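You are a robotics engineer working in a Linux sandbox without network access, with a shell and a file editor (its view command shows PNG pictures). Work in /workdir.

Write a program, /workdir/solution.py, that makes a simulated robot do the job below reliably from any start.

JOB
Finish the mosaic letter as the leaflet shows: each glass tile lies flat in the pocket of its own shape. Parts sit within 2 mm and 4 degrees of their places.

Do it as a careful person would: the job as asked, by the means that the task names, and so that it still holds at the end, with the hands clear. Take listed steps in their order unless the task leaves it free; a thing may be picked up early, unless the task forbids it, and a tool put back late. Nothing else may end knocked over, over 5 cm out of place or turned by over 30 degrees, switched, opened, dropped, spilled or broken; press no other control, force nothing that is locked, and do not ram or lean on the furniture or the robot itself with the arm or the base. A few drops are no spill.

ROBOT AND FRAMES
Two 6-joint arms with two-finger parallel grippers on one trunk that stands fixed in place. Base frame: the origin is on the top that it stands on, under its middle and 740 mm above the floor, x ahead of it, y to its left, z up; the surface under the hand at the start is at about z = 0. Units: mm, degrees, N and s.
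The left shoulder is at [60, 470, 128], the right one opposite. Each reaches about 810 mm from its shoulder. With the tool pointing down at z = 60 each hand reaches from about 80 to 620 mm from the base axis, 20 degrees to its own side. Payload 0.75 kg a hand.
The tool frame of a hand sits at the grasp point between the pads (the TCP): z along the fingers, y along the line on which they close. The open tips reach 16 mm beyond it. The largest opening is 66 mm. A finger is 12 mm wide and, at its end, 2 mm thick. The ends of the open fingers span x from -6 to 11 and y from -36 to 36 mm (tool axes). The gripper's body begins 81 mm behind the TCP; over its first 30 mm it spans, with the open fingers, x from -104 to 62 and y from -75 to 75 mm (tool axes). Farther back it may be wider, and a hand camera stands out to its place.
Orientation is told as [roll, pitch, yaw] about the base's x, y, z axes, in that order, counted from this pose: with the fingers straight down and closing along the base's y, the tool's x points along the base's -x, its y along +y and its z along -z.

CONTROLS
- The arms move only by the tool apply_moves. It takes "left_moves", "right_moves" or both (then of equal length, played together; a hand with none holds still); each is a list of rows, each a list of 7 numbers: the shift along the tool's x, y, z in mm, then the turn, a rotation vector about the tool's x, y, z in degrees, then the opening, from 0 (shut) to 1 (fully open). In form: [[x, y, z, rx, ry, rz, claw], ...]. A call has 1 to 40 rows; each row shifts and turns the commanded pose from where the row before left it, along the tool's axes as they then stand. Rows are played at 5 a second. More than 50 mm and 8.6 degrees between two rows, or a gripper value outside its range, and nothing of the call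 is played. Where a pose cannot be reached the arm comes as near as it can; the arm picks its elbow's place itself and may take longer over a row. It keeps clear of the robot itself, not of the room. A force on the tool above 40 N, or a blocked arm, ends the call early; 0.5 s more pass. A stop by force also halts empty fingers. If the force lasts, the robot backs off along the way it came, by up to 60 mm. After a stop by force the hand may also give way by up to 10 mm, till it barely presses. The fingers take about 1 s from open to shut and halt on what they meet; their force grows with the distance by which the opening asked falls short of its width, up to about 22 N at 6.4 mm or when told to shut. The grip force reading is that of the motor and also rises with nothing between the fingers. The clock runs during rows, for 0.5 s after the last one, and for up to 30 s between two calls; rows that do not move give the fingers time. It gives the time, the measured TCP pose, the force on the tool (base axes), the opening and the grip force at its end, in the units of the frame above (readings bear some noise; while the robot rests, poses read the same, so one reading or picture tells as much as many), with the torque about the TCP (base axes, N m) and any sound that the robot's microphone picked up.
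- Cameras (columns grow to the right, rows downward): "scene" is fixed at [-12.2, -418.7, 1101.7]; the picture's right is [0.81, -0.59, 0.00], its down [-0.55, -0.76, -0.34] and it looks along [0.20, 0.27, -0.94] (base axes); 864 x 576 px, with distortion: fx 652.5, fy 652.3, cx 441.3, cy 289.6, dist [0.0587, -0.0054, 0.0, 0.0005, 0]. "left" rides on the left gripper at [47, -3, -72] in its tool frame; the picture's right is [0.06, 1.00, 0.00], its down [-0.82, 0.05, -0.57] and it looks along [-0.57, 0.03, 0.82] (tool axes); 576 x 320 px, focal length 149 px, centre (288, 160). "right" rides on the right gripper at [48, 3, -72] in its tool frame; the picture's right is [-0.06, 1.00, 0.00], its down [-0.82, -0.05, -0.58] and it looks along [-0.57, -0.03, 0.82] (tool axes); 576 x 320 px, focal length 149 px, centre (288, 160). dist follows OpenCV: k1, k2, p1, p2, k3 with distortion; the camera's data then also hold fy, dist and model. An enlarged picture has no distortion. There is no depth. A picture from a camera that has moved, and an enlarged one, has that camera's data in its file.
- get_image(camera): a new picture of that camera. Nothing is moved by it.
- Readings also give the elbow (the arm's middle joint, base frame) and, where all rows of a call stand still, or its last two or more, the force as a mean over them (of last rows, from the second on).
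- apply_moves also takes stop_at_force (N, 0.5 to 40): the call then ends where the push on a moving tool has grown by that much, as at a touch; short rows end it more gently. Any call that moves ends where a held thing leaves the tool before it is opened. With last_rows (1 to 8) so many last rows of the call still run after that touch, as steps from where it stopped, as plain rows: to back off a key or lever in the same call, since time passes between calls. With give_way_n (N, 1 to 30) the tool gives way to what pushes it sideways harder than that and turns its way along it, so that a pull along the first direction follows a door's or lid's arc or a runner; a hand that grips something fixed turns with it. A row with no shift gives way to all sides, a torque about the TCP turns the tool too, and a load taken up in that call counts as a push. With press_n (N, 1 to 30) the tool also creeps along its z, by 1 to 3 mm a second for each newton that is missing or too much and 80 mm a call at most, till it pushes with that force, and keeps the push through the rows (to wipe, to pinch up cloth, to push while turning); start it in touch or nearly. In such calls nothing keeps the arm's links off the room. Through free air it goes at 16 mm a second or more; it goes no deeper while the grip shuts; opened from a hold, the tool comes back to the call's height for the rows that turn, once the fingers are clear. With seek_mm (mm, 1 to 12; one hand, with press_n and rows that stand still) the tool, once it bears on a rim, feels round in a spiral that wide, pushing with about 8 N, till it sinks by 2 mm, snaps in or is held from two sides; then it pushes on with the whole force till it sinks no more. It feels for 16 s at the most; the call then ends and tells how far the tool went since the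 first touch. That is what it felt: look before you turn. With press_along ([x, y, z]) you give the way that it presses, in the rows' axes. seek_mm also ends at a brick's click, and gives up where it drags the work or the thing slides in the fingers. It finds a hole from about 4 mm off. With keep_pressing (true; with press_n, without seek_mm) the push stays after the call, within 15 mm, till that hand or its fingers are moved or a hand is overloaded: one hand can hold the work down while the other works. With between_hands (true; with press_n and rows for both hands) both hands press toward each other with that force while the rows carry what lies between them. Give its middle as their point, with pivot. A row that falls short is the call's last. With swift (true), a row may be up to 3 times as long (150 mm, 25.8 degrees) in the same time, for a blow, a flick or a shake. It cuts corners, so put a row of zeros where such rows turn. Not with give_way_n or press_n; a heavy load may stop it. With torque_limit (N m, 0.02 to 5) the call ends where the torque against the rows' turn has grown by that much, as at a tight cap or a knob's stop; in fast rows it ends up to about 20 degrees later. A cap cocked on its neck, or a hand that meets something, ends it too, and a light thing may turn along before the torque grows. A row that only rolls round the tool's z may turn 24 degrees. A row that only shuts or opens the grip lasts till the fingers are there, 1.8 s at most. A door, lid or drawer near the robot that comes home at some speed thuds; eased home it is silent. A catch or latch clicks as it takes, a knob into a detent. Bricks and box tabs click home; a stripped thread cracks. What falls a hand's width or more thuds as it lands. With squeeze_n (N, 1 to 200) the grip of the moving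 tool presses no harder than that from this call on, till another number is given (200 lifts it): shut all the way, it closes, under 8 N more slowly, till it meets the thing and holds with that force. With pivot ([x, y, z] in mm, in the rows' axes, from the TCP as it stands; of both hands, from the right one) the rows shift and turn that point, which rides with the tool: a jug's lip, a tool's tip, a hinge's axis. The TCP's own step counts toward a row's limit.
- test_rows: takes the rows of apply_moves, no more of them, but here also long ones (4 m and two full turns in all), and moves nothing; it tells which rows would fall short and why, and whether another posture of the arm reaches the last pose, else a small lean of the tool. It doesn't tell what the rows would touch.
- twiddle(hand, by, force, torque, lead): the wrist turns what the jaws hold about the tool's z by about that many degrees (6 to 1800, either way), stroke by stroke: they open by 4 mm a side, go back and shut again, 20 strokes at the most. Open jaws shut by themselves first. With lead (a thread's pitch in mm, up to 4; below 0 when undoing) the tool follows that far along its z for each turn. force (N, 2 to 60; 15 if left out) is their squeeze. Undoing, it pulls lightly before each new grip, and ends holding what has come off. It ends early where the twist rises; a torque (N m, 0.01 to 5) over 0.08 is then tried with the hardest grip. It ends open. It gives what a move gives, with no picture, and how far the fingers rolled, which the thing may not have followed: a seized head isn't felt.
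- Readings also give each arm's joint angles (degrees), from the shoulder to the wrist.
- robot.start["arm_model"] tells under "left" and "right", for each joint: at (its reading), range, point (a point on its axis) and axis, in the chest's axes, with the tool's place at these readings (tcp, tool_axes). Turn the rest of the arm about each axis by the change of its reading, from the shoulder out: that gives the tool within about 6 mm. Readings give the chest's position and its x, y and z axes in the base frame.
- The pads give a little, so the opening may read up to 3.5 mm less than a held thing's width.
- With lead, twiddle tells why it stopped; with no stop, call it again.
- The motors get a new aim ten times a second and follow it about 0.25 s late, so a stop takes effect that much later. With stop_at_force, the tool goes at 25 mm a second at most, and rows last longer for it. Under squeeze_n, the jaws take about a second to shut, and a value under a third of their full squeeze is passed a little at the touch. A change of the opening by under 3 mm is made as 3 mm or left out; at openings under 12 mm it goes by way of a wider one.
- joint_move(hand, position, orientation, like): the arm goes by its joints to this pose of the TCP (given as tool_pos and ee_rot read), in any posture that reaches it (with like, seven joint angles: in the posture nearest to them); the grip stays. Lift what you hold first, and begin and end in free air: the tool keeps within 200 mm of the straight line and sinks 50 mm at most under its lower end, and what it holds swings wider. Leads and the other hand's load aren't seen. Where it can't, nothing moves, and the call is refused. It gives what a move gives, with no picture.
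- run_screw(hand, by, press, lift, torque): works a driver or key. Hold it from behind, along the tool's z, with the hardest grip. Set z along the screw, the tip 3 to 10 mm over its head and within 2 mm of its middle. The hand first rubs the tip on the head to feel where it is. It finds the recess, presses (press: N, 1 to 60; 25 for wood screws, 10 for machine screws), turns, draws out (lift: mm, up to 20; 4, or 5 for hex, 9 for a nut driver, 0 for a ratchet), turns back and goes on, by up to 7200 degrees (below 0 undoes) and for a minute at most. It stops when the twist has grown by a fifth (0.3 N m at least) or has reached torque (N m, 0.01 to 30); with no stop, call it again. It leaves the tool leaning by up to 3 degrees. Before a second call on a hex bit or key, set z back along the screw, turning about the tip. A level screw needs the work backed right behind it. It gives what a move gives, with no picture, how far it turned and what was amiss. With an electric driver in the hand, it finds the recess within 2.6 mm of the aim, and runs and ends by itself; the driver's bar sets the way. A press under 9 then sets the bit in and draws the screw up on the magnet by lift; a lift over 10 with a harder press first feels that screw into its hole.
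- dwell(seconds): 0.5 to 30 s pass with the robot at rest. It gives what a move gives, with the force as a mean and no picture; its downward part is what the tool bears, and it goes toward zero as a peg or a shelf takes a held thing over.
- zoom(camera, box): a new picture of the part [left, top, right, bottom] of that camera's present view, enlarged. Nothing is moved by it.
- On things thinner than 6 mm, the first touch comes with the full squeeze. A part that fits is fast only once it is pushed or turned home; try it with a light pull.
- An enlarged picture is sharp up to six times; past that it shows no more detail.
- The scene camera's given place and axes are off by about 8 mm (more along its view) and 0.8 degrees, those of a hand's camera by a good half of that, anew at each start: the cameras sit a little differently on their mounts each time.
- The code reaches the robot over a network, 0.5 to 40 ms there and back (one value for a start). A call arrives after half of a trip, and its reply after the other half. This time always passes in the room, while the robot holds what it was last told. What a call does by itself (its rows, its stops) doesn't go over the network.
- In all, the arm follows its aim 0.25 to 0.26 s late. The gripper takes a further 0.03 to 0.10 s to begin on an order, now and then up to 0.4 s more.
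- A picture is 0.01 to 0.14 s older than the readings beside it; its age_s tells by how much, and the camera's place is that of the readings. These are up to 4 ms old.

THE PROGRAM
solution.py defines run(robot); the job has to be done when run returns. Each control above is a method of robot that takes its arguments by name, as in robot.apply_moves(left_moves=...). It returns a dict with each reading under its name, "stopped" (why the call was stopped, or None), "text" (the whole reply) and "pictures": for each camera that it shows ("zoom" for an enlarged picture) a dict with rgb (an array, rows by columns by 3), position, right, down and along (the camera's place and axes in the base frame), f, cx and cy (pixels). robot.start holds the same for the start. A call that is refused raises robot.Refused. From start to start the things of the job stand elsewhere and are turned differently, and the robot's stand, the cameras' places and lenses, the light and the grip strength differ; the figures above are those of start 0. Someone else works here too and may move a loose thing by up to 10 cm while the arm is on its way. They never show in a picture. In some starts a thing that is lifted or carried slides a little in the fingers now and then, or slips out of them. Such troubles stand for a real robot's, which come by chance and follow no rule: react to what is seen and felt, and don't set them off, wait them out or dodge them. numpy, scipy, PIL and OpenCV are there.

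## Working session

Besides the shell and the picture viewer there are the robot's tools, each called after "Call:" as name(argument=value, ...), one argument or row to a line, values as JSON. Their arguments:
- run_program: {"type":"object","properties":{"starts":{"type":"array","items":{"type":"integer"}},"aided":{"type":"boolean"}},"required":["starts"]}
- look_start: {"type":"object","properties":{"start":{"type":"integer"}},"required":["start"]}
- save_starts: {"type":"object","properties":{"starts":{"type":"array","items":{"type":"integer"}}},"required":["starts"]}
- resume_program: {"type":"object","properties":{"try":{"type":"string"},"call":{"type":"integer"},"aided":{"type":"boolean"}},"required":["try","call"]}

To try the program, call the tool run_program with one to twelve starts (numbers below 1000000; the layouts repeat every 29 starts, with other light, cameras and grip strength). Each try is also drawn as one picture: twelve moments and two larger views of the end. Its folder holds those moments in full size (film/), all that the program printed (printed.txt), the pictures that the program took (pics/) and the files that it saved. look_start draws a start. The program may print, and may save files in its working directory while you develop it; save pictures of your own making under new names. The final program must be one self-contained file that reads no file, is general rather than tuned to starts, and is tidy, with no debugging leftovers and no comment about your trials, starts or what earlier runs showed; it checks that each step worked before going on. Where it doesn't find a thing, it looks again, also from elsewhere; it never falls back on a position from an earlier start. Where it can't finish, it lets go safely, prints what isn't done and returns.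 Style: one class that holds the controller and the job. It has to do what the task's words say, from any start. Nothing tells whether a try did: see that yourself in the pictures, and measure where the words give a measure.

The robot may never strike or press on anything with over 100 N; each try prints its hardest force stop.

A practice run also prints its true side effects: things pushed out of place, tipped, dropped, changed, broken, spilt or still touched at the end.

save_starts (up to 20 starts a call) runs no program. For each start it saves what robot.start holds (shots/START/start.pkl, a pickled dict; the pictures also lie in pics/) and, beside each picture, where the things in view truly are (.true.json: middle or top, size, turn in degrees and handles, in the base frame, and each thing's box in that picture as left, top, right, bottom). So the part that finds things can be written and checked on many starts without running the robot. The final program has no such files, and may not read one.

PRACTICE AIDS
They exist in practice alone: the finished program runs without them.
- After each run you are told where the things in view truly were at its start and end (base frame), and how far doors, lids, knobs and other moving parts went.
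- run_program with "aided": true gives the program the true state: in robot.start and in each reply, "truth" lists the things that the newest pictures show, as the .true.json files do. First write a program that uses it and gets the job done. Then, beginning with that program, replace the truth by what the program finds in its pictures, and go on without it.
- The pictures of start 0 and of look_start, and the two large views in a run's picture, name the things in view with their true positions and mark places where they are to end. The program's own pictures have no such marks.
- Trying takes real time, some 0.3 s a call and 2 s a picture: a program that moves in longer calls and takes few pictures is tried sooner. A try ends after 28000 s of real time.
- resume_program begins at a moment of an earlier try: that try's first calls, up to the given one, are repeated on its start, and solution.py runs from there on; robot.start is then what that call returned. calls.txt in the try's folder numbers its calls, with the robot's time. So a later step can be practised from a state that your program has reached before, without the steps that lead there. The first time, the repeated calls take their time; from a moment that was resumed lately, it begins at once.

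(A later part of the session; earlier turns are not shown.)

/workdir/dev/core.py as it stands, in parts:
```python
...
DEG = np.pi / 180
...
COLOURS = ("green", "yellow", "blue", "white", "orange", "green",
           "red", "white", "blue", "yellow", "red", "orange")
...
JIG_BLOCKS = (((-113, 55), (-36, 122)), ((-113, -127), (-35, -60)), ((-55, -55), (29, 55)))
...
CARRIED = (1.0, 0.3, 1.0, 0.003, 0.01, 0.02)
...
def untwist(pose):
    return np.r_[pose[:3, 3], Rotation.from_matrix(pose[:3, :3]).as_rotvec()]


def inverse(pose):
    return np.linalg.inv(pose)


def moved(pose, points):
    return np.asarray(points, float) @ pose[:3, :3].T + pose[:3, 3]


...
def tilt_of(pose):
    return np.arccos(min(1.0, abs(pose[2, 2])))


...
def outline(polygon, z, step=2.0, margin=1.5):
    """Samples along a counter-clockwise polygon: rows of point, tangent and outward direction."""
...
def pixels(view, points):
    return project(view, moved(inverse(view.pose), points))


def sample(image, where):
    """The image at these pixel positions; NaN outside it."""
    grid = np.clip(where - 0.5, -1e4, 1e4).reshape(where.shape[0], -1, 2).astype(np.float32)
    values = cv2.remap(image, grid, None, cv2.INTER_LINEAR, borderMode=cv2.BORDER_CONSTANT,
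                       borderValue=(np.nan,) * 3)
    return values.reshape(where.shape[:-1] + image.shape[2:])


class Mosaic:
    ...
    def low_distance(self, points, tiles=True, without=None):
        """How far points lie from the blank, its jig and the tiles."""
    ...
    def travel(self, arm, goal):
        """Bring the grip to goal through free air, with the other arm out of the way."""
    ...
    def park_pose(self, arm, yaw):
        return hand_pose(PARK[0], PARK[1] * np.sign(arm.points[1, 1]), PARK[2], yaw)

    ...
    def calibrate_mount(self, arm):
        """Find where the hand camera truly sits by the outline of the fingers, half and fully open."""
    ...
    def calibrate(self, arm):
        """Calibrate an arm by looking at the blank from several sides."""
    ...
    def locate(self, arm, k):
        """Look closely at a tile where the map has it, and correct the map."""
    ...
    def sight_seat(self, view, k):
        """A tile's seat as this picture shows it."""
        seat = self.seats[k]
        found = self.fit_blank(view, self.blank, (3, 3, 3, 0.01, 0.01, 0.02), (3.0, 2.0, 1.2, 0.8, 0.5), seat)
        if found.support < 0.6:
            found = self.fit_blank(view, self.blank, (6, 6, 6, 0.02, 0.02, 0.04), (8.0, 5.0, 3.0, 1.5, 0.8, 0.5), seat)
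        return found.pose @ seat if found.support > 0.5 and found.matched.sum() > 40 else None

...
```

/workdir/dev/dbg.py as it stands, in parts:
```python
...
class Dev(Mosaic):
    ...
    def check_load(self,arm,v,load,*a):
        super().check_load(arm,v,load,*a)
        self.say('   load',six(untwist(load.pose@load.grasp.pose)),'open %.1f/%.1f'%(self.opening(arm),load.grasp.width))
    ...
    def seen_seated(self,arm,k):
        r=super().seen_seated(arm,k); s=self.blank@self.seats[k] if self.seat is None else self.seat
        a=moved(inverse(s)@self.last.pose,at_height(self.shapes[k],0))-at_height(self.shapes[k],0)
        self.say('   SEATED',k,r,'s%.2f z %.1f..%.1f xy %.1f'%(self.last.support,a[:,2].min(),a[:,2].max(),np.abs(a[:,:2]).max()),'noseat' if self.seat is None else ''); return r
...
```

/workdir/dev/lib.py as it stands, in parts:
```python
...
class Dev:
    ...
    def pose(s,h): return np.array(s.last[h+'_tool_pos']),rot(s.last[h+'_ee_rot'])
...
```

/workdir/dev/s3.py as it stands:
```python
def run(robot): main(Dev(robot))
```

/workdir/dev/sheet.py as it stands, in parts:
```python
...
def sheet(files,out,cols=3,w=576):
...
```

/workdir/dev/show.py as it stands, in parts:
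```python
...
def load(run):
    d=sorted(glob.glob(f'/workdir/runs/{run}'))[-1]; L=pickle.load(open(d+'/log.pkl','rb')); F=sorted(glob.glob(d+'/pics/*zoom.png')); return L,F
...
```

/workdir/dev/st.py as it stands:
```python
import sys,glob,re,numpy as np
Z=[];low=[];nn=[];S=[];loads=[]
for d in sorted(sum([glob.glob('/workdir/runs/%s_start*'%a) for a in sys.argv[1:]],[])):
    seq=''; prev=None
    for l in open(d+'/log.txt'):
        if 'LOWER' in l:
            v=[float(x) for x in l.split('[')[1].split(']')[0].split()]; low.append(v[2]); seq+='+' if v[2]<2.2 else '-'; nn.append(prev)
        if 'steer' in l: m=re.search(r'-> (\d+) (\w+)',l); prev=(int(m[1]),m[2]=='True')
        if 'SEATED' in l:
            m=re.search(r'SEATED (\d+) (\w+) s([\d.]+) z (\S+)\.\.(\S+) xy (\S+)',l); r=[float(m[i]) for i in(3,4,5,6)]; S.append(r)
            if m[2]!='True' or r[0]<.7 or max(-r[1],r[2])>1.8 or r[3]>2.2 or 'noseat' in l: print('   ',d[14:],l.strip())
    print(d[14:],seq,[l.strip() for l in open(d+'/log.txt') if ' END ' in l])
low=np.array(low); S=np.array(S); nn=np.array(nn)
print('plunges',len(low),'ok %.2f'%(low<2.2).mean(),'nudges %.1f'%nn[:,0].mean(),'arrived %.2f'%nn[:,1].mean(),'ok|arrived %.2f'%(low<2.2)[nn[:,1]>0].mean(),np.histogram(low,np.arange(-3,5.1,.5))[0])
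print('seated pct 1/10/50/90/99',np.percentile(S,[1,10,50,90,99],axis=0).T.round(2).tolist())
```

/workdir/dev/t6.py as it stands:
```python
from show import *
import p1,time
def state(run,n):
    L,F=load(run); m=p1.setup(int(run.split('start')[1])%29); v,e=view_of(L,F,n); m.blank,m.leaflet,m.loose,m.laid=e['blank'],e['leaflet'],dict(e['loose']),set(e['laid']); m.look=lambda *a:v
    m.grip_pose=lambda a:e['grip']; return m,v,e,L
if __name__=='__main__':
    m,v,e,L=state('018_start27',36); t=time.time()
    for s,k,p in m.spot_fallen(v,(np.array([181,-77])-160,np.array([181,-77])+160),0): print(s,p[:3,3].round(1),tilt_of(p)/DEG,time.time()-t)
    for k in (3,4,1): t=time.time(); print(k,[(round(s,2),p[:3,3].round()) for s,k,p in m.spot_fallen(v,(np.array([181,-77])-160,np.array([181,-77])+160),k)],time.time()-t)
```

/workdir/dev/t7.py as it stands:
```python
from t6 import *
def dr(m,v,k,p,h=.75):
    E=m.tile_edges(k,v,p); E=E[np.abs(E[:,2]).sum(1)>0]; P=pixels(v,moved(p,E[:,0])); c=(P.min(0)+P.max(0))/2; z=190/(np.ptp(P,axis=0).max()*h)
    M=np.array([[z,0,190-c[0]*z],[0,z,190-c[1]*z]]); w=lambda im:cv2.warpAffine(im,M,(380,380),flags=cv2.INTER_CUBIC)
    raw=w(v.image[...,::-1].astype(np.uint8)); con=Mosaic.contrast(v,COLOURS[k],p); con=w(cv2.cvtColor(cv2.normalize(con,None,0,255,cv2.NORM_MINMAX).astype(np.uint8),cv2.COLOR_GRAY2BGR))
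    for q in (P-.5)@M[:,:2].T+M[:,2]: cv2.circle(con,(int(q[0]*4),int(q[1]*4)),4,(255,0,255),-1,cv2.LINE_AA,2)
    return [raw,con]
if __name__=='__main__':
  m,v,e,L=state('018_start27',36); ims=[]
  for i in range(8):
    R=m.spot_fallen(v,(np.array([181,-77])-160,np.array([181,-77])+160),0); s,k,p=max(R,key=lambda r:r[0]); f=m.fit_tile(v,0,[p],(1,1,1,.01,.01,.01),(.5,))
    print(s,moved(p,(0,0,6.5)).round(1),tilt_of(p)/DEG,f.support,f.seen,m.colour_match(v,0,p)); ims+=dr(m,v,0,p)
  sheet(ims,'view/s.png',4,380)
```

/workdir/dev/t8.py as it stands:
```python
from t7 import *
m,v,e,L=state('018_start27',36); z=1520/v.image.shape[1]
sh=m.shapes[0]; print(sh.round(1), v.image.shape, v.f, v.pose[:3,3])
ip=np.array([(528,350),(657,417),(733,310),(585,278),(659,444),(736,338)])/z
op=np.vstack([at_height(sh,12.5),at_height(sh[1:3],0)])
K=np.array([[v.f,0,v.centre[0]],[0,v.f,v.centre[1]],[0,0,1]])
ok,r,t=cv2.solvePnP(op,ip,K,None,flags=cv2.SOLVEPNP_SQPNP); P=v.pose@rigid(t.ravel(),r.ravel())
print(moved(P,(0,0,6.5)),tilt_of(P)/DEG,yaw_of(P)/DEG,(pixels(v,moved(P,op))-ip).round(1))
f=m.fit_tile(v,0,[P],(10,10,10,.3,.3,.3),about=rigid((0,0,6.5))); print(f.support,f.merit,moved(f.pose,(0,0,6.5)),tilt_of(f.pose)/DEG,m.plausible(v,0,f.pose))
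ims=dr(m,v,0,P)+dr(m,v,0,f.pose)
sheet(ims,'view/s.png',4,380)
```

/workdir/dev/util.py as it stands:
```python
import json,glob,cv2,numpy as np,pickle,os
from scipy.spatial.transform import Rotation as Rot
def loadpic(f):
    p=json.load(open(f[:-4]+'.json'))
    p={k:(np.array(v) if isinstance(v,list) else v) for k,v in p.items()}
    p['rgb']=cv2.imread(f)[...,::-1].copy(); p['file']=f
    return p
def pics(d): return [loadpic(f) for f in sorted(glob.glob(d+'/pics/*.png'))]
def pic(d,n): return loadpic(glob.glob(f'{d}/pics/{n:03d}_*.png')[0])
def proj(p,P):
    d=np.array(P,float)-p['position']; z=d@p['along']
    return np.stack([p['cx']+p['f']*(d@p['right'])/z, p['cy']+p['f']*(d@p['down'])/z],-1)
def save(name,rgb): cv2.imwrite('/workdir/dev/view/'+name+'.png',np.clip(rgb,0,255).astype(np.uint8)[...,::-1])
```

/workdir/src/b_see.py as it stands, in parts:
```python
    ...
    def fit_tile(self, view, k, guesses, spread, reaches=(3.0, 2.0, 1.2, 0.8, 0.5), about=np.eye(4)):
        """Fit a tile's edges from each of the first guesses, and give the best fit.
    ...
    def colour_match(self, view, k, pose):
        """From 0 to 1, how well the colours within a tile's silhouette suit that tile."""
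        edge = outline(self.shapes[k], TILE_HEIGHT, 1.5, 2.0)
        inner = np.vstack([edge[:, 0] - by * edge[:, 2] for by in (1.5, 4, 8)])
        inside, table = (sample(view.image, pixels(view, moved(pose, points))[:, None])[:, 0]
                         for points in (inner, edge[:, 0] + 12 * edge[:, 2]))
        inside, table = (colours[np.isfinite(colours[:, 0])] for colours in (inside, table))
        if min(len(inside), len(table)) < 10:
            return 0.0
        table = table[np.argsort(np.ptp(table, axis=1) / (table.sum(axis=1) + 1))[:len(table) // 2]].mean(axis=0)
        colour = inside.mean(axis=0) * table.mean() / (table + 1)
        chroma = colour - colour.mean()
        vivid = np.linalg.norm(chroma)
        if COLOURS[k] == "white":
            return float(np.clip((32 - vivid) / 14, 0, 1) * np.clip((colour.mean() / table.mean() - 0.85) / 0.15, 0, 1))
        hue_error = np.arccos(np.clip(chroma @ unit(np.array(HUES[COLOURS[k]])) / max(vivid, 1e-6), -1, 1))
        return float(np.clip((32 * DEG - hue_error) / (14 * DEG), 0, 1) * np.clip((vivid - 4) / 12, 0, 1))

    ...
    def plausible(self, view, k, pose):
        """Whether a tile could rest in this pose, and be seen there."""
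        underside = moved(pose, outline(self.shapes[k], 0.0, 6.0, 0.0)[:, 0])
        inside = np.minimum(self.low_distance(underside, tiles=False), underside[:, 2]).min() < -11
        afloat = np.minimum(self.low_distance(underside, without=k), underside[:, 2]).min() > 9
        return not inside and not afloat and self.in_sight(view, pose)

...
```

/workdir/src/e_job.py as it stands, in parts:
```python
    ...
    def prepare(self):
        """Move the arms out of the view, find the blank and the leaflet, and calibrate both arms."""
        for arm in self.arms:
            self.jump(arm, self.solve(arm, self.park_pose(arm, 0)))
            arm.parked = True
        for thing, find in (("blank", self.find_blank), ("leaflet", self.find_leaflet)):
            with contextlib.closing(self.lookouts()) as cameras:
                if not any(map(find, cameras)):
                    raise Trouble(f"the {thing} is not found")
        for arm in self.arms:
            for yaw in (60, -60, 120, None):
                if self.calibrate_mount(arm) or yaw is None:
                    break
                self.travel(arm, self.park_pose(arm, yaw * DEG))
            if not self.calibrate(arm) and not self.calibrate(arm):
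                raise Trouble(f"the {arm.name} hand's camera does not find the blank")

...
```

```bash
cd /workdir/dev; cat >> t8.py <<'E'
u=moved(f.pose,outline(sh,0.,6.,0.)[:,0]); print(np.c_[moved(inverse(m.blank),u),m.low_distance(u,tiles=False)].round(0)[::2]); print(m.blank[:3,3],JIG_BLOCKS)
E
python3 t8.py | tail -16
```

```text
 [-0.6  0.8]]
0.9809523809523809 1.2225801520480173 [ 246.0489032  -112.82660997   20.85536134] 48.45086106143747 False
[[ -27. -108.   24.    1.]
 [ -38.  -97.   28.   -3.]
 [ -49.  -86.   33.    2.]
 [ -54.  -80.   35.    4.]
 [ -64.  -85.   25.   -3.]
 [ -73.  -90.   14.   -1.]
 [ -83.  -95.    4.  -11.]
 [ -77.  -99.    3.  -12.]
 [ -64. -107.    3.  -12.]
 [ -52. -114.    3.  -12.]
 [ -46. -118.    3.   -9.]
 [ -36. -113.   13.   -1.]
 [ -27. -108.   24.    1.]]
[301.60410771  -8.92481585   0.        ] (((-113, 55), (-36, 122)), ((-113, -127), (-35, -60)), ((-55, -55), (29, 55)))
```

```bash
cd /workdir; sed -i 's/underside\[:, 2\]).min() < -11/underside[:, 2]).min() < -17/' src/b_see.py; bash dev/build.sh dev/dbg.py dev/s3.py; cd dev; python3 t7.py; python3 t6.py; cat > t10.py <<'E'
from t7 import *
def rep(run,n,what):
    m,v,e,L=state(run,n); arm=m.arms[e['cam']=='right']; m.opening=lambda a:e['opening']
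    F=[l for l in L if l['ev']=='fit' and l['n']==n and l['kind'] in COLOURS][0]
    ft=m.fit_tile; last=[]
    def fit(*a,**k): r=ft(*a,**k); last.append(r); return r
    m.fit_tile=fit; t=time.time()
    try:
        if what=='load':
            k,p=e['load']; load=SimpleNamespace(tile=k,pose=p); m.check_load(arm,v,load,CARRIED); P=e['grip']@load.pose; r=untwist(load.pose@inverse(p)); r[3:]/=DEG; r=r.round(1)
        elif what=='seat':
            k=max(e['laid']); r=m.seen_seated(arm,k); P=last[-1].pose
        else:
            k=min(e['loose'],key=lambda k:np.linalg.norm(e['loose'][k][:3,3]-F['start'][:3,3])); m.locate(arm,k); P=m.loose[k]; r=P[:3,3].round(1),round(tilt_of(P)/DEG)
    except Trouble as x: r=x; P=last[-1].pose
    print(run,n,what,k,'old',F['m'],'new',[round(float(f.support),2) for f in last],r,'%.1fs'%(time.time()-t)); return dr(m,v,k,P)
if __name__=='__main__':
    ims=[]
    for a in sys.argv[1:]:
        if '_' in a: run=a
        elif a.isdigit(): ims+=rep(run,int(a),what)
        else: what=a
    sheet(ims,'view/s.png',6,253)
E
for p in "10 100" "10 106" "23 63" "3 58" "1 70" "1 44" "1 45" "1 46" "1 91" "1 92"; do set -- $p; grep -h -m1 -A1 "#$2 " ../runs/018_start$1/log.txt | cut -c1-130; done
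```

```text
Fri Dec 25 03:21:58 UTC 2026
0.9809523809523809 [ 245.9 -112.8   21.2] 48.57603777513151 0.9809523809523809 1.0 1.0
0.9809523809523809 [ 245.9 -112.8   21.5] 48.65583625853371 0.9809523809523809 1.0 1.0
0.9809523809523809 [ 245.9 -112.8   21.5] 48.65529918866329 0.9714285714285714 1.0 1.0
0.9809523809523809 [ 246.  -112.8   21.2] 48.54846834219982 0.9809523809523809 1.0 1.0
0.9809523809523809 [ 245.9 -112.8   21.5] 48.67459864684643 0.9714285714285714 1.0 1.0
0.9809523809523809 [ 245.9 -112.8   21.2] 48.58440016666321 0.9809523809523809 1.0 1.0
0.9809523809523809 [ 245.9 -112.8   21.3] 48.587169307717886 0.9809523809523809 1.0 1.0
0.9809523809523809 [ 245.8 -112.8   21.8] 48.75642649507893 0.9714285714285714 1.0 1.0
0.9809523809523809 [ 248.4 -108.6   16.9] 48.57603777513151 0.7243196964263916
3 [(np.float64(0.04), array([ 343., -202.,   -6.])), (np.float64(0.0), array([ 311., -188.,   31.])), (np.float64(0.07), array([ 334., -149.,   29.])), (np.float64(0.06), array([ 318., -171.,   12.]))] 2.885824680328369
4 [(np.float64(0.42), array([318., -96.,  23.])), (np.float64(0.44), array([226., -58.,  39.])), (np.float64(0.35), array([269., -89.,  47.])), (np.float64(0.53), array([300., -60.,  33.]))] 2.5796775817871094
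1 [(np.float64(0.35), array([ 321., -102.,   32.])), (np.float64(0.16), array([228., -64.,  26.])), (np.float64(0.5), array([255., -81.,  43.])), (np.float64(0.41), array([307., -57.,  40.]))] 2.6198575496673584
 594    fit #100 red s0.62 n43 z 43.7 tilt 0.5 d [-0.5 0.0 -0.7 -0.0 0.2 -0.3]
 594    fit #100 red s0.75 n51 z 45.3 tilt 7.4 d [2.6 0.2 0.7 -0.3 -7.1 0.9]
 630    fit #106 red s0.62 n43 z 43.6 tilt 0.6 d [-0.5 -0.0 -0.3 0.0 -0.0 0.0]
 630    fit #106 red s0.62 n43 z 43.3 tilt 10.4 d [1.5 0.2 -0.7 -0.1 -2.8 0.6]
 383    fit #63 red s0.35 n24 z 43.8 tilt 0.9 d [0.4 1.4 -0.1 -0.0 0.0 -1.0]
 383    fit #63 red s0.66 n46 z 45.8 tilt 10.6 d [0.5 -1.6 1.5 -3.7 -0.4 -0.4]
 323    fit #58 green s0.56 n36 z 45.3 tilt 0.4 d [-0.6 -2.3 -0.8 -0.0 0.0 0.1]
 323    fit #58 green s1.00 n93 z 46.2 tilt 2.6 d [-0.5 0.1 -0.6 -2.8 0.9 0.0]
 377    fit #70 yellow s0.30 n30 z -4.4 tilt 0.0 d [0.3 -0.7 -3.1 0.0 0.0 -1.2]
 377    fit #70 perched yellow s1.00 n120 z -0.1 tilt 0.8 d [2.7 -0.2 1.2 -0.5 0.3 7.2]
 204    fit #44 pocket s0.97 n174 z 0.4 tilt 0.1 d [-0.1 0.2 0.4 -0.1 0.1 0.2]
 204    fit #44 white s0.71 n70 z 31.4 tilt 3.3 d [-2.4 -2.0 4.1 2.0 -2.7 -0.5]
 207    fit #45 pocket s0.96 n269 z 0.1 tilt 0.1 d [0.8 0.1 0.1 -0.0 0.1 0.1]
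 207    fit #45 white s0.70 n69 z 33.3 tilt 0.9 d [-1.2 0.1 6.2 0.7 0.6 0.0]
 210    fit #46 pocket s0.99 n303 z 0.0 tilt 0.1 d [-0.0 0.5 0.0 -0.1 0.1 0.2]
 210    fit #46 white s0.88 n86 z 27.3 tilt 0.4 d [-0.1 -0.2 0.4 -0.3 -0.0 -0.0]
 525    fit #91 red s0.74 n50 z -2.6 tilt 0.0 d [-1.3 -0.3 -0.3 -0.0 0.0 0.1]
 525    fit #91 red s1.00 n67 z -0.8 tilt 1.0 d [-1.7 1.0 -0.9 1.6 7.7 -3.5]
 531    fit #92 red s0.72 n48 z 42.0 tilt 1.0 d [0.8 -0.2 1.1 -0.1 0.1 0.2]
 531    fit #92 red s0.59 n40 z 45.6 tilt 27.8 d [4.9 0.0 5.4 0.0 -4.2 0.7]
```

```bash
cd /workdir/dev; python3 t10.py load 018_start10 100 106 018_start23 63 018_start3 58 018_start1 92 seat 44 45 46 loc 70
```

```text
018_start10 100 load 10 old 62 new [0.96] [-0.7  0.   0.6  0.   0.  -0.1] 0.0s
018_start10 106 load 10 old 62 new [0.97] [-0.6 -0.   0.4  0.  -0.  -0. ] 0.0s
018_start23 63 load 6 old 34 new [0.35, 0.95] [ 3.3 -0.1  1.7  0.  -0.1  0.4] 0.3s
018_start3 58 load 5 old 56 new [0.55, 1.0] [ 6.4 -0.3 -0.2 -0.  -1.4  0. ] 0.3s
018_start1 92 load 10 old 71 new [0.71, 0.86] [  0.7   0.2  -1.4   0.1 -10.1  -0.9] 0.3s
018_start1 44 seat 3 old 71 new [0.67, 0.76, 0.52] True 0.1s
018_start1 45 seat 3 old 70 new [0.5, 0.7, 0.63] False 0.1s
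018_start1 46 seat 3 old 87 new [0.87, 0.88] True 0.0s
018_start1 70 loc 9 old 30 new [1.0] (array([307.6, 180.4,  -0. ]), 0) 0.0s
```

View /workdir/dev/view/s.png

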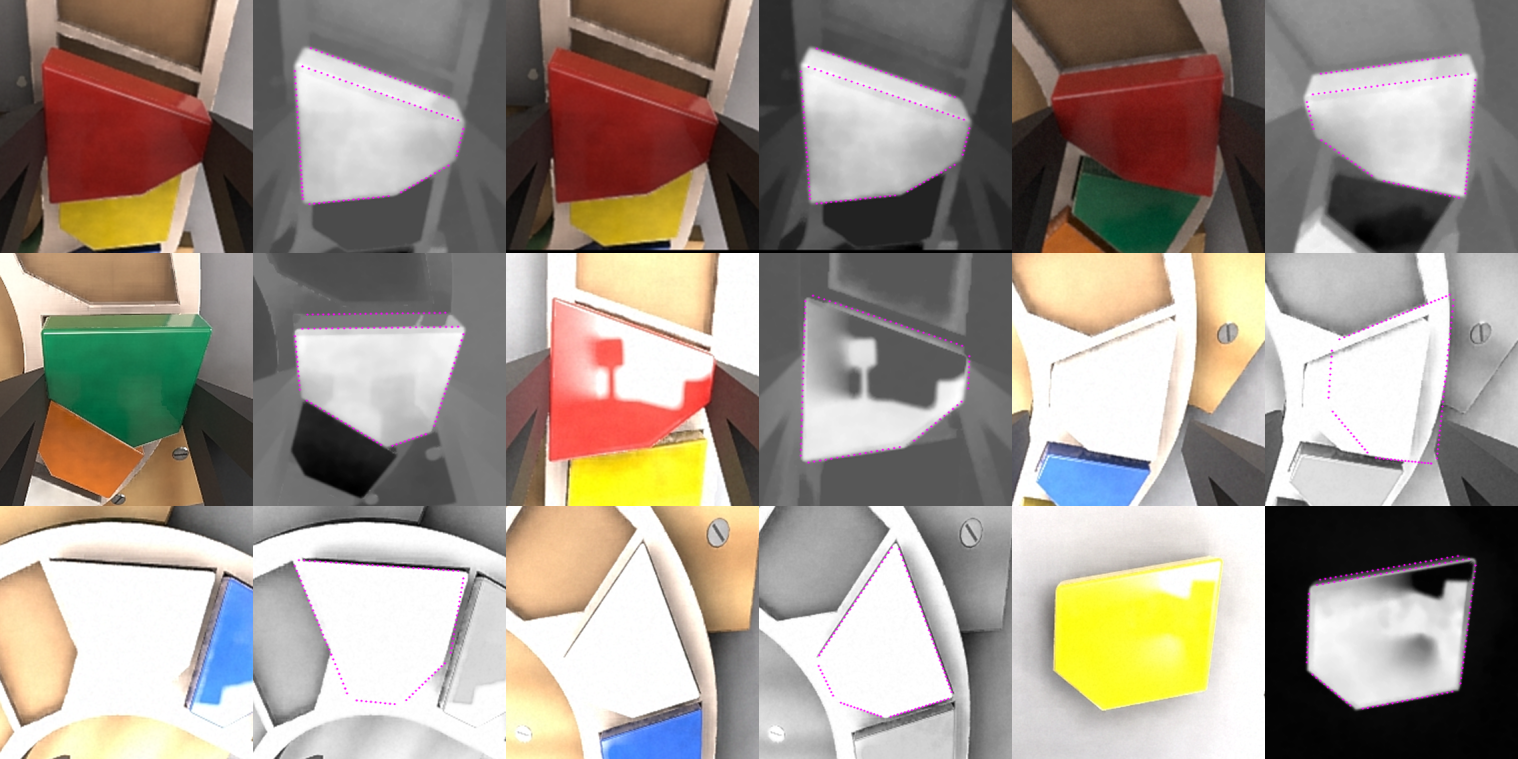

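```bash
cd /workdir/dev; cat > /tmp/q.py <<'E'
from t7 import *
m,v,e,L=state('018_start1',45); seat=m.sight_seat(v,3)
for p in (seat,m.blank@m.seats[3]):
  print(m.colour_match(v,3,p), m.fit_tile(v, 3, [p], (1, 1, 0.1, 0.001, 0.001, 0.01), (2.0, 1.2, 0.8, 0.5)).support)
edge=outline(m.shapes[3],13.,1.5,2.); print(np.nanmean(sample(v.image,pixels(v,moved(seat,edge[:,0]-4*edge[:,2]))[:,None]),0),np.nanmean(sample(v.image,pixels(v,moved(seat,edge[:,0]+12*edge[:,2]))[:,None]),0))
E
PYTHONPATH=. python3 /tmp/q.py
```

```text
Traceback (most recent call last):
  File "/tmp/q.py", line 1, in <module>
    from t7 import *
  File "/workdir/dev/t7.py", line 1, in <module>
    from t6 import *
  File "/workdir/dev/t6.py", line 1, in <module>
    from show import *
  File "/workdir/dev/show.py", line 2, in <module>
    from util import *; from core import *; from sheet import sheet
    ^^^^^^^^^^^^^^^^^^
  File "/workdir/dev/util.py", line 1, in <module>
    import json,glob,cv2,numpy as np,pickle,os
ModuleNotFoundError: No module named 'cv2'
```

```bash
cd /workdir/dev; cp /tmp/q.py q.py; python3 q.py
```

```text
0.0 0.5
0.0 0.5
[[254.15019 254.04823 254.28212]] [[188.86282 185.53433 176.37657]]
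```

```bash
cd /workdir/dev; cat >> q.py <<'E'
t=sample(v.image,pixels(v,moved(seat,edge[:,0]+12*edge[:,2]))[:,None])[:,0]; t=t[np.isfinite(t[:,0])]; print(len(t),t[np.argsort(np.ptp(t,axis=1)/(t.sum(1)+1))[:len(t)//2]].mean(0))
E
python3 q.py | tail -1; grep -n "def colour_match" -A18 core.py | tail -8
```

```text
98 [223.54514 211.78563 180.48103]
594-        chroma = colour - colour.mean()
595-        vivid = np.linalg.norm(chroma)
596-        if COLOURS[k] == "white":
597-            return float(np.clip((32 - vivid) / 14, 0, 1) * np.clip((colour.mean() / table.mean() - 0.85) / 0.15, 0, 1))
598-        hue_error = np.arccos(np.clip(chroma @ unit(np.array(HUES[COLOURS[k]])) / max(vivid, 1e-6), -1, 1))
599-        return float(np.clip((32 * DEG - hue_error) / (14 * DEG), 0, 1) * np.clip((vivid - 4) / 12, 0, 1))
600-
601-    def in_sight(self, view, pose):
```

```bash
cd /workdir; python3 - <<'E'
s=open('src/b_see.py').read()
s=s.replace('''        colour = inside.mean(axis=0) * table.mean() / (table + 1)
''','''        colour = inside.mean(axis=0) * np.clip(table.mean() / (table + 1), 0.9, 1.1)
''')
s=s.replace('''            return float(np.clip((32 - vivid) / 14, 0, 1) * np.clip((colour.mean() / table.mean() - 0.85) / 0.15, 0, 1))
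''','''            vivid, light = min(vivid, np.sqrt(3) * inside.mean(axis=0).std()), colour.mean() / table.mean()
            return float(np.clip((32 - vivid) / 14, 0, 1) * np.clip((light - 0.85) / 0.15, 0, 1))
''')
open('src/b_see.py','w').write(s)
s=open('src/e_job.py').read()
old=s[s.index('            for yaw in (60, -60, 120, None):'):s.index('            if not self.calibrate(arm) and')]
s=s.replace(old,'''            for yaw in (60, -60, 120, -120):
                if self.calibrate_mount(arm):
                    break
                self.travel(arm, self.park_pose(arm, yaw * DEG))
''')
open('src/e_job.py','w').write(s)
E
bash dev/build.sh dev/dbg.py dev/s3.py; cd dev; python3 q.py | head -1
```

```text
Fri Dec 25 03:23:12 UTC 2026
1.0 0.5
```

Call:
run_program(
  starts=[1,25,27,0,8,16],
  aided=true,
)

```text
start 1: the program ran to its end; ended at 807 s after 590 calls; force stops 0; side effects: none; picture: runs/019_start1/film.png
truly, at the start (base frame, mm): glass tile middle [90.0, 119.0, 7.0], turned -152.0 degrees; glass tile middle [354.0, 352.0, 7.0], turned 55.0 degrees; glass tile middle [118.0, -300.0, 7.0], turned -93.0 degrees; glass tile middle [432.0, 430.0, 7.0], turned 102.0 degrees; glass tile middle [316.0, -268.0, 7.0], turned -134.0 degrees; glass tile middle [225.0, 217.0, 7.0], turned -159.0 degrees; glass tile middle [315.0, -426.0, 7.0], turned -15.0 degrees; glass tile middle [-2.0, -103.0, 7.0], turned -4.0 degrees; glass tile middle [313.0, 180.0, 7.0], turned -176.0 degrees; glass tile middle [323.0, 278.0, 7.0], turned -130.0 degrees; glass tile middle [153.0, 353.0, 7.0], turned 40.0 degrees; leaflet middle [499.0, 2.0, 133.0], turned -97.0 degrees; mosaic letter blank middle [252.0, -10.0, 16.0], turned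 -90.0 degrees
truly, at the end (base frame, mm): glass tile middle [330.0, 74.0, 33.0], turned -90.0 degrees; glass tile middle [296.0, 75.0, 33.0], turned -90.0 degrees; glass tile middle [258.0, 74.0, 33.0], turned -90.0 degrees; glass tile middle [218.0, 69.0, 33.0], turned -90.0 degrees; glass tile middle [190.0, 45.0, 33.0], turned -90.0 degrees; glass tile middle [175.0, 18.0, 33.0], turned -89.0 degrees; glass tile middle [173.0, -16.0, 33.0], turned -90.0 degrees; glass tile middle [183.0, -59.0, 33.0], turned -90.0 degrees; glass tile middle [219.0, -84.0, 33.0], turned -90.0 degrees; glass tile middle [268.0, -93.0, 33.0], turned -91.0 degrees; glass tile middle [305.0, -94.0, 33.0], turned -90.0 degrees; glass tile middle [335.0, -94.0, 33.0], turned -90.0 degrees; glue bottle middle [550.0, 560.0, 88.0], turned -80.0 degrees; masking tape middle [550.0, -580.0, 13.0], turned -40.0 degrees
no clear way for the left arm; looking again
tile 12 is not where it was; looking again
tile 12 cannot be reached; looking again
All twelve tiles lie flat in their pockets.

start 25: the program ran to its end; ended at 265 s after 529 calls; force stops 0; side effects: none; picture: runs/019_start25/film.png
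truly, at the start (base frame, mm): glass tile middle [147.0, -364.0, 7.0], turned 40.0 degrees; glass tile middle [129.0, 246.0, 7.0], turned -93.0 degrees; glass tile middle [257.0, -484.0, 7.0], turned 7.0 degrees; glass tile middle [261.0, 377.0, 7.0], turned 67.0 degrees; glass tile middle [396.0, -481.0, 7.0], turned -88.0 degrees; glass tile middle [62.0, -103.0, 7.0], turned 44.0 degrees; glass tile middle [401.0, -599.0, 7.0], turned -18.0 degrees; glass tile middle [91.0, -200.0, 7.0], turned -110.0 degrees; glass tile middle [320.0, 191.0, 7.0], turned 58.0 degrees; glass tile middle [421.0, 57.0, 7.0], turned 135.0 degrees; glass tile middle [291.0, 97.0, 7.0], turned -127.0 degrees; glass tile middle [395.0, -386.0, 7.0], turned -138.0 degrees; mosaic letter blank middle [302.0, -110.0, 16.0], turned -90.0 degrees; leaflet middle [581.0, -156.0, 133.0], turned -90.0 degrees
truly, at the end (base frame, mm): glass tile middle [147.0, -364.0, 7.0], turned 40.0 degrees; glass tile middle [129.0, 246.0, 7.0], turned -93.0 degrees; glass tile middle [257.0, -484.0, 7.0], turned 7.0 degrees; glass tile middle [261.0, 377.0, 7.0], turned 67.0 degrees; glass tile middle [396.0, -481.0, 7.0], turned -88.0 degrees; glass tile middle [62.0, -103.0, 7.0], turned 44.0 degrees; glass tile middle [401.0, -599.0, 7.0], turned -18.0 degrees; glass tile middle [91.0, -200.0, 7.0], turned -110.0 degrees; glass tile middle [320.0, 191.0, 7.0], turned 58.0 degrees; glass tile middle [421.0, 57.0, 7.0], turned 135.0 degrees; glass tile middle [291.0, 97.0, 7.0], turned -127.0 degrees; glass tile middle [395.0, -386.0, 7.0], turned -138.0 degrees; glue bottle middle [600.0, 460.0, 88.0], turned -80.0 degrees; mosaic letter blank middle [302.0, -110.0, 16.0], turned -90.0 degrees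; leaflet middle [581.0, -156.0, 133.0], turned -90.0 degrees; masking tape middle [600.0, -680.0, 13.0], turned -40.0 degrees
Giving up: tile 1 could not be laid.
Not done: these tiles are not in their pockets: 1 (green), 2 (yellow), 3 (blue), 4 (white), 5 (orange), 6 (green), 7 (red), 8 (white), 9 (blue), 10 (yellow), 11 (red), 12 (orange).

start 27: the program ran to its end; ended at 713 s after 654 calls; force stops 1, the hardest at 40 N; side effects: none; picture: runs/019_start27/film.png
truly, at the start (base frame, mm): glass tile middle [341.0, -177.0, 7.0], turned -53.0 degrees; glass tile middle [293.0, 417.0, 7.0], turned 1.0 degrees; glass tile middle [274.0, -262.0, 7.0], turned -73.0 degrees; glass tile middle [134.0, 320.0, 7.0], turned 102.0 degrees; glass tile middle [426.0, -266.0, 7.0], turned 95.0 degrees; glass tile middle [190.0, 469.0, 7.0], turned -65.0 degrees; glass tile middle [184.0, -394.0, 7.0], turned 139.0 degrees; glass tile middle [238.0, -186.0, 7.0], turned -12.0 degrees; glass tile middle [373.0, 195.0, 7.0], turned -117.0 degrees; glass tile middle [380.0, 310.0, 7.0], turned 85.0 degrees; glass tile middle [152.0, 140.0, 7.0], turned 16.0 degrees; glass tile middle [123.0, -192.0, 7.0], turned -9.0 degrees; mosaic letter blank middle [302.0, -10.0, 16.0], turned -90.0 degrees; leaflet middle [551.0, 68.0, 133.0], turned -88.0 degrees
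truly, at the end (base frame, mm): glass tile middle [380.0, 74.0, 33.0], turned -91.0 degrees; glass tile middle [346.0, 74.0, 33.0], turned -90.0 degrees; glass tile middle [308.0, 73.0, 33.0], turned -90.0 degrees; glass tile middle [267.0, 69.0, 33.0], turned -90.0 degrees; glass tile middle [241.0, 45.0, 33.0], turned -89.0 degrees; glass tile middle [224.0, 18.0, 33.0], turned -90.0 degrees; glass tile middle [223.0, -17.0, 33.0], turned -90.0 degrees; glass tile middle [232.0, -61.0, 33.0], turned -90.0 degrees; glass tile middle [270.0, -85.0, 33.0], turned -90.0 degrees; glass tile middle [318.0, -94.0, 33.0], turned -90.0 degrees; glass tile middle [356.0, -94.0, 33.0], turned -90.0 degrees; glass tile middle [386.0, -95.0, 33.0], turned -90.0 degrees; glue bottle middle [600.0, 560.0, 88.0], turned -80.0 degrees; masking tape middle [600.0, -580.0, 13.0], turned -40.0 degrees
no clear way for the right arm; looking again
the fingers do not get down beside tile 4; looking again
the fingers do not get down beside tile 4; looking again
the left arm stopped in row 6 (left hand): the force on the tool passed its limit at 40 N (the readings are from after the stop); the commanded pose is now the measured one; looking again
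the right arm stopped in row 9 (right hand): the held thing left the tool; the commanded pose is now the measured one; looking again
the fingers do not get down beside tile 11; looking again
All twelve tiles lie flat in their pockets.

start 0: the program ran to its end; ended at 596 s after 443 calls; force stops 0; side effects: none; picture: runs/019_start0/film.png
truly, at the start (base frame, mm): glass tile middle [76.0, -296.0, 7.0], turned 21.0 degrees; glass tile middle [155.0, 204.0, 7.0], turned 114.0 degrees; glass tile middle [132.0, -43.0, 7.0], turned 88.0 degrees; glass tile middle [270.0, 376.0, 7.0], turned -116.0 degrees; glass tile middle [536.0, -406.0, 7.0], turned -118.0 degrees; glass tile middle [288.0, 114.0, 7.0], turned -41.0 degrees; glass tile middle [60.0, -91.0, 7.0], turned 58.0 degrees; glass tile middle [275.0, -582.0, 7.0], turned -87.0 degrees; glass tile middle [369.0, 247.0, 7.0], turned -175.0 degrees; glass tile middle [106.0, 119.0, 7.0], turned 75.0 degrees; glass tile middle [433.0, 165.0, 7.0], turned -167.0 degrees; glass tile middle [309.0, -463.0, 7.0], turned -69.0 degrees; mosaic letter blank middle [302.0, -110.0, 16.0], turned -90.0 degrees; leaflet middle [573.0, -109.0, 133.0], turned -93.0 degrees
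truly, at the end (base frame, mm): glass tile middle [380.0, -26.0, 33.0], turned -90.0 degrees; glass tile middle [346.0, -26.0, 33.0], turned -90.0 degrees; glass tile middle [308.0, -27.0, 33.0], turned -90.0 degrees; glass tile middle [268.0, -32.0, 33.0], turned -90.0 degrees; glass tile middle [240.0, -55.0, 33.0], turned -90.0 degrees; glass tile middle [224.0, -83.0, 33.0], turned -90.0 degrees; glass tile middle [223.0, -117.0, 33.0], turned -90.0 degrees; glass tile middle [233.0, -161.0, 33.0], turned -90.0 degrees; glass tile middle [269.0, -185.0, 33.0], turned -90.0 degrees; glass tile middle [318.0, -194.0, 33.0], turned -90.0 degrees; glass tile middle [356.0, -194.0, 33.0], turned -90.0 degrees; glass tile middle [386.0, -194.0, 33.0], turned -90.0 degrees; glue bottle middle [600.0, 460.0, 88.0], turned -80.0 degrees; mosaic letter blank middle [302.0, -110.0, 16.0], turned -90.0 degrees; masking tape middle [600.0, -680.0, 13.0], turned -40.0 degrees
tile 5 is not where it was; looking again
no clear way for the left arm; looking again
the right arm stopped in row 16 (right hand): the held thing left the tool; the commanded pose is now the measured one; looking again
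no clear way for the right arm; looking again
no clear way for the right arm; looking again
no clear way for the right arm; looking again
no clear way for the right arm; looking again
All twelve tiles lie flat in their pockets.

start 8: the program ran to its end; ended at 623 s after 481 calls; force stops 0; side effects: none; picture: runs/019_start8/film.png
truly, at the start (base frame, mm): glass tile middle [489.0, -222.0, 7.0], turned -145.0 degrees; glass tile middle [500.0, 456.0, 7.0], turned 26.0 degrees; glass tile middle [226.0, -222.0, 7.0], turned 141.0 degrees; glass tile middle [269.0, 393.0, 7.0], turned -176.0 degrees; glass tile middle [225.0, -336.0, 7.0], turned 66.0 degrees; glass tile middle [206.0, 342.0, 7.0], turned 174.0 degrees; glass tile middle [142.0, -174.0, 7.0], turned -169.0 degrees; glass tile middle [285.0, -71.0, 7.0], turned 107.0 degrees; glass tile middle [394.0, 309.0, 7.0], turned 82.0 degrees; glass tile middle [324.0, 291.0, 7.0], turned 86.0 degrees; glass tile middle [233.0, 463.0, 7.0], turned 108.0 degrees; glass tile middle [387.0, -64.0, 7.0], turned -18.0 degrees; mosaic letter blank middle [302.0, 140.0, 16.0], turned -90.0 degrees; leaflet middle [551.0, 154.0, 133.0], turned -90.0 degrees
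truly, at the end (base frame, mm): glass tile middle [380.0, 224.0, 33.0], turned -90.0 degrees; glass tile middle [345.0, 225.0, 33.0], turned -90.0 degrees; glass tile middle [308.0, 224.0, 33.0], turned -90.0 degrees; glass tile middle [268.0, 218.0, 33.0], turned -90.0 degrees; glass tile middle [240.0, 194.0, 33.0], turned -90.0 degrees; glass tile middle [224.0, 168.0, 33.0], turned -90.0 degrees; glass tile middle [223.0, 133.0, 33.0], turned -90.0 degrees; glass tile middle [233.0, 90.0, 33.0], turned -90.0 degrees; glass tile middle [270.0, 65.0, 33.0], turned -90.0 degrees; glass tile middle [318.0, 57.0, 33.0], turned -90.0 degrees; glass tile middle [356.0, 56.0, 33.0], turned -90.0 degrees; glass tile middle [386.0, 57.0, 33.0], turned -90.0 degrees; mosaic letter blank middle [302.0, 140.0, 16.0], turned -90.0 degrees; masking tape middle [600.0, -430.0, 13.0], turned -40.0 degrees; leaflet middle [551.0, 154.0, 133.0], turned -90.0 degrees; glue bottle middle [600.0, 710.0, 88.0], turned -80.0 degrees
All twelve tiles lie flat in their pockets.

start 16: the program ran to its end; ended at 1223 s after 859 calls; force stops 0; side effects: none; picture: runs/019_start16/film.png
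truly, at the start (base frame, mm): glass tile middle [181.0, -291.0, 7.0], turned -146.0 degrees; glass tile middle [294.0, 240.0, 7.0], turned 40.0 degrees; glass tile middle [333.0, -311.0, 7.0], turned 60.0 degrees; glass tile middle [70.0, 258.0, 7.0], turned -75.0 degrees; glass tile middle [369.0, -510.0, 7.0], turned -71.0 degrees; glass tile middle [165.0, 61.0, 7.0], turned -79.0 degrees; glass tile middle [269.0, -417.0, 7.0], turned -117.0 degrees; glass tile middle [301.0, 62.0, 7.0], turned 75.0 degrees; glass tile middle [453.0, 308.0, 7.0], turned 51.0 degrees; glass tile middle [225.0, 146.0, 7.0], turned 46.0 degrees; glass tile middle [237.0, -517.0, 7.0], turned -154.0 degrees; leaflet middle [551.0, -111.0, 133.0], turned -87.0 degrees; mosaic letter blank middle [302.0, -110.0, 16.0], turned -90.0 degrees
truly, at the end (base frame, mm): glass tile middle [379.0, -26.0, 33.0], turned -90.0 degrees; glass tile middle [346.0, -26.0, 33.0], turned -90.0 degrees; glass tile middle [347.0, -83.0, 13.0], turned 105.0 degrees; glass tile middle [269.0, -32.0, 33.0], turned -90.0 degrees; glass tile middle [241.0, -55.0, 33.0], turned -91.0 degrees; glass tile middle [225.0, -83.0, 33.0], turned -90.0 degrees; glass tile middle [223.0, -117.0, 33.0], turned -90.0 degrees; glass tile middle [233.0, -161.0, 33.0], turned -90.0 degrees; glass tile middle [269.0, -186.0, 33.0], turned -90.0 degrees; glass tile middle [318.0, -194.0, 33.0], turned -90.0 degrees; glass tile middle [356.0, -194.0, 33.0], turned -90.0 degrees; glass tile middle [385.0, -195.0, 33.0], turned -90.0 degrees; glue bottle middle [600.0, 460.0, 88.0], turned -80.0 degrees; mosaic letter blank middle [302.0, -110.0, 16.0], turned -90.0 degrees; masking tape middle [600.0, -680.0, 13.0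], turned -40.0 degrees; leaflet middle [551.0, -111.0, 133.0], turned -87.0 degrees
tile 9 does not sit in the fingers as it should; looking again
the fingers do not get down beside tile 10; looking again
tile 3 does not lie flat in its pocket; looking again
tile 3 is not where it was; looking again
tile 3 is not where it was; looking again
tile 3 is not where it was; looking again
tile 3 is not where it was; looking again
tile 3 is not where it was; looking again
tile 3 is not where it was; looking again
tile 3 is not where it was; looking again
tile 3 is not where it was; looking again
the right arm did not get where it was sent; looking again
tile 3 is not where it was; looking again
Giving up: tile 3 could not be laid.
Not done: these tiles are not in their pockets: 3 (blue).
```

```bash
cd /workdir/runs; grep -v "fit #" 019_start25/log.txt | cut -c1-220 | head -40; python3 ../dev/st.py 019
```

```text
  58 PREPARED blank [303.5 -108.0] leaflet [587.9 -149.5] 0
  58 FIND [0, 1, 2, 3, 4, 5, 6, 7, 8, 9, 10, 11]
  60   spot #17 [90 -480]  2:0.95(259,-481) 0s
  60   spot #18 [90 0]  3:0.73(97,-191) 4:0.74(223,-5) 5:0.88(65,-99) 6:0.70(292,103) 7:0.94(97,-194) 10:0.95(294,102) 1s
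  60   spot #19 [90 480]  3:0.92(257,381) 1s
  60   spot #20 [490 -480]  4:0.89(403,-476) 4:0.68(401,-384) 6:0.94(406,-599) 11:0.96(400,-385) 1s
  60   spot #21 [490 0]  3:0.74(440,-155) 7:0.79(403,20) 8:0.93(319,195) 10:0.96(294,103) 1s
  60   spot #22 [490 480]  1s
  67   spot #24 [419 -149]  0s
  74   spot #25 [426 67]  9:0.79(420,59) 0s
  80   spot #26 [104 -376]  0:0.85(145,-361) 0s
  82   spot #27 [294 -191]  1s
  88   spot #28 [104 374]  1:0.96(125,245) 3:0.77(256,381) 0s
  88 FOUND missing []
  91 PLAN 0 green [145 -361 0] NONE (11s; real 124)
  91 DRAG 0 right lean 0 [32 32 0]
  99    steer [-0.2 -0.2 -19.5 -0.8 0.6 0.1] -> 3 False [0.5 -0.3 -2.5 0.0 0.0 0.1]
 100    lower [-1.1 -1.4 10.3 -0.8 0.5 -0.1] F [-3.9, -1.4, 2.2]
 105   spot #30 [177 -328]  0:0.89(145,-362) 3:0.84(95,-191) 7:0.96(96,-195) 0s
 105 PLAN 0 green [145 -362 0] NONE (10s; real 146)
 105 DRAG 0 right lean 0 [32 32 0]
 113    steer [-4.0 -4.4 -29.2 -3.7 3.1 0.3] -> 3 False [-5.1 -6.4 -13.3 -3.8 3.3 -0.1]
 114    lower [-0.1 -0.3 11.7 -0.0 -0.4 0.2] F [-1.3, -4.0, 3.9]
 119   spot #32 [177 -328]  0:0.88(145,-362) 3:0.81(95,-191) 7:0.95(96,-195) 0s
 119 PLAN 0 green [145 -362 0] NONE (9s; real 167)
 119 DRAG 0 right lean 0 [32 32 0]
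 127    steer [-4.8 -2.7 -28.8 -3.5 2.9 0.5] -> 3 False [-7.2 -9.4 -15.9 -4.8 4.0 0.4]
 128    lower [1.2 1.7 11.2 0.0 -0.4 -0.4] F [-4.6, -3.9, 0.4]
 132   spot #34 [177 -328]  0:0.88(145,-362) 3:0.85(95,-192) 7:0.96(96,-196) 0s
 132 PLAN 0 green [145 -362 0] NONE (9s; real 189)
 132 DRAG 0 right lean 0 [32 32 0]
 140    steer [-2.2 -2.5 -25.2 -2.9 2.5 0.4] -> 3 False [-4.6 -4.6 -10.8 -3.3 3.0 0.2]
 142    lower [0.7 -0.3 13.0 0.7 -0.9 -0.1] F [-3.6, -2.1, 3.4]
 146   spot #36 [177 -328]  0:0.88(145,-362) 3:0.83(95,-192) 7:0.96(96,-196) 0s
 146 PLAN 0 green [145 -362 0] NONE (10s; real 213)
 146 DRAG 0 right lean 0 [32 32 0]
 154    steer [-3.7 -3.4 -30.0 -4.3 3.6 0.6] -> 3 False [-6.4 -8.0 -16.9 -4.7 4.0 0.4]
 156    lower [0.8 0.2 12.6 0.1 -0.5 -0.2] F [-3.9, -4.0, 1.8]
 160   spot #38 [178 -328]  0:0.91(145,-361) 3:0.81(95,-191) 7:0.96(96,-195) 0s
 160 PLAN 0 green [145 -361 0] NONE (9s; real 235)
    019_start0 316    SEATED 5 True s1.00 z -1.9..-1.4 xy 0.3
    019_start0 585    SEATED 5 True s1.00 z -2.2..-1.9 xy 0.5
019_start0 ++++++++++++ ['596 END real 759 [2, 2, 2, 2, 3, 3, 2, 2, 4, 6, 3, 2]']
    019_start1 250    SEATED 3 True s0.43 z 5.4..32.6 xy 12.4
    019_start1 786    SEATED 3 True s0.63 z 4.4..26.9 xy 6.8
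019_start1 ++++++-+++-+++ ['807 END real 1131 [2, 2, 2, 2, 2, 2, 2, 2, 2, 4, 3, 6]']
    019_start16 164    SEATED 0 True s0.90 z -2.1..-0.8 xy 0.6
    019_start16 1052    SEATED 2 False s0.34 z -3.2..17.9 xy 11.1
    019_start16 1054    SEATED 2 False s0.11 z -7.1..15.2 xy 18.5
019_start16 -++++-++++++++ ['1223 END real 1673 [2, 2, 13, 1, 1, 1, 5, 1, 2, 3, 2, 3]']
019_start25  ['265 END real 408 [13, 0, 0, 0, 0, 0, 0, 0, 0, 0, 0, 0]']
    019_start27 204    SEATED 2 False s0.82 z -3.6..6.1 xy 1.2
    019_start27 307    SEATED 3 False s0.98 z 0.8..3.3 xy 2.4
    019_start27 687    SEATED 0 True s0.98 z -2.3..-1.5 xy 0.6
    019_start27 694    SEATED 5 True s0.95 z -2.3..-1.4 xy 0.4
019_start27 ++++++++++++ ['713 END real 949 [3, 2, 3, 5, 2, 3, 3, 4, 2, 3, 3, 2]']
    019_start8 604    SEATED 0 True s0.96 z -2.3..-1.1 xy 0.8
    019_start8 611    SEATED 5 True s0.99 z -2.7..-2.2 xy 0.6
019_start8 ++++++++++---++ ['623 END real 862 [3, 2, 3, 2, 3, 2, 2, 2, 2, 2, 2, 3]']
plunges 67 ok 0.90 nudges 5.5 arrived 0.78 ok|arrived 0.90 [ 0  0  1  6 20 15  9  6  2  1  0  4  1  1  0  1]
seated pct 1/10/50/90/99 [[0.35, 0.89, 1.0, 1.0, 1.0], [-3.55, -1.7, -0.9, -0.33, 3.95], [-1.87, -1.17, -0.2, 0.67, 25.73], [0.2, 0.3, 0.6, 1.07, 12.23]]
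```

```bash
cd /workdir/runs; grep -v "fit #" 018_start25/log.txt | cut -c1-200 | sed -n '14,48p'; grep -n "test_rows" 019_start25/calls.txt | head -3; sed -n '60,64p' 019_start25/calls.txt | cut -c1-300
```

```text
  75   spot #25 [14 9] PERCHED [0, 1] 0s
  79 TROUBLE the left arm stopped in row 13 (left hand): the arm was blocked; the commanded pose is now the measured one
  79 RECOVER 0 [238 345 186]
  85   spot #26 [243 339]  1:0.95(124,246) 3:0.98(254,382) 7:0.67(253,382) 8:0.79(317,197) 0s
  85   spot #26 [243 339] PERCHED [0] 0s
  85 FIND [0]
  87   spot #27 [90 -480]  2:0.94(259,-481) 0s
  87   spot #28 [90 0]  3:0.75(96,-191) 5:0.91(64,-99) 6:0.65(292,105) 7:0.96(96,-194) 10:0.95(293,103) 1s
  87   spot #29 [90 480]  3:0.74(258,384) 7:0.73(258,382) 1s
  87   spot #30 [490 -480]  4:0.92(402,-476) 4:0.68(400,-383) 6:0.94(405,-598) 9:0.64(399,-382) 11:0.95(399,-385) 11:0.64(404,-475) 1s
  87   spot #31 [490 0]  3:0.72(441,-154) 7:0.66(364,16) 7:0.72(380,21) 8:0.94(319,196) 9:0.67(410,63) 10:0.95(293,103) 11:0.67(413,61) 11:0.68(429,-154) 1s
  87   spot #32 [490 480]  3:0.64(638,511) 0s
  95   spot #33 [53 1]  5:0.69(62,-98) 0s
  95   spot #33 [53 1] PERCHED [0] 0s
  99   spot #34 [253 401]  3:0.98(254,382) 7:0.74(250,382) 0s
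  99   spot #34 [253 401] PERCHED [0] 0s
 103   spot #35 [253 -399]  11:0.72(397,-384) 0s
 103   spot #35 [253 -399] PERCHED [0] 0s
 107 TROUBLE the left arm stopped in row 8 (left hand): the arm was blocked (upper arm on something outside); the commanded pose is now the measured one
 107 RECOVER 0 [219 386 196]
 112   spot #36 [222 385]  1:0.94(126,246) 3:0.97(255,381) 7:0.77(252,381) 0s
 112   spot #36 [222 385] PERCHED [0] 0s
 112 FIND [0]
 114   spot #37 [90 -480]  2:0.95(259,-481) 1s
 114   spot #38 [90 0]  3:0.75(96,-191) 5:0.89(64,-99) 6:0.62(294,102) 7:0.96(96,-194) 10:0.95(293,103) 1s
 114   spot #39 [90 480]  3:0.73(258,384) 7:0.71(258,382) 1s
 114   spot #40 [490 -480]  4:0.93(402,-476) 4:0.69(401,-384) 6:0.91(405,-598) 9:0.65(398,-383) 10:0.64(403,-599) 11:0.95(399,-385) 11:0.64(404,-475) 1s
 114   spot #41 [490 0]  1:0.69(413,59) 3:0.69(441,-154) 3:0.63(396,22) 7:0.72(383,21) 8:0.92(319,196) 9:0.68(413,62) 10:0.95(294,104) 11:0.68(429,-155) 1s
 114   spot #42 [490 480]  0s
 122   spot #43 [56 0]  5:0.81(63,-99) 0s
 122   spot #43 [56 0] PERCHED [0] 0s
 126   spot #44 [256 400]  3:0.97(254,382) 7:0.77(250,382) 0s
 126   spot #44 [256 400] PERCHED [0] 0s
 129   spot #45 [256 -400]  2:0.72(257,-482) 11:0.78(397,-384) 0s
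 129   spot #45 [256 -400] PERCHED [0] 0s
57:57 91.5 s test_rows
58:58 91.5 s test_rows
59:59 91.5 s test_rows
60 91.6 s test_rows
61 91.6 s test_rows
62 91.6 s test_rows
63 91.7 s test_rows
64 91.7 s test_rows
```

```bash
cd /workdir/dev; ls ../runs/019_start25/film; python3 show.py 2 019_start25 29r 30r
```

```text
00_0s.png
01_24s.png
02_43s.png
03_63s.png
04_82s.png
05_100s.png
06_126s.png
07_148s.png
08_173s.png
09_203s.png
10_238s.png
11_265s.png
```

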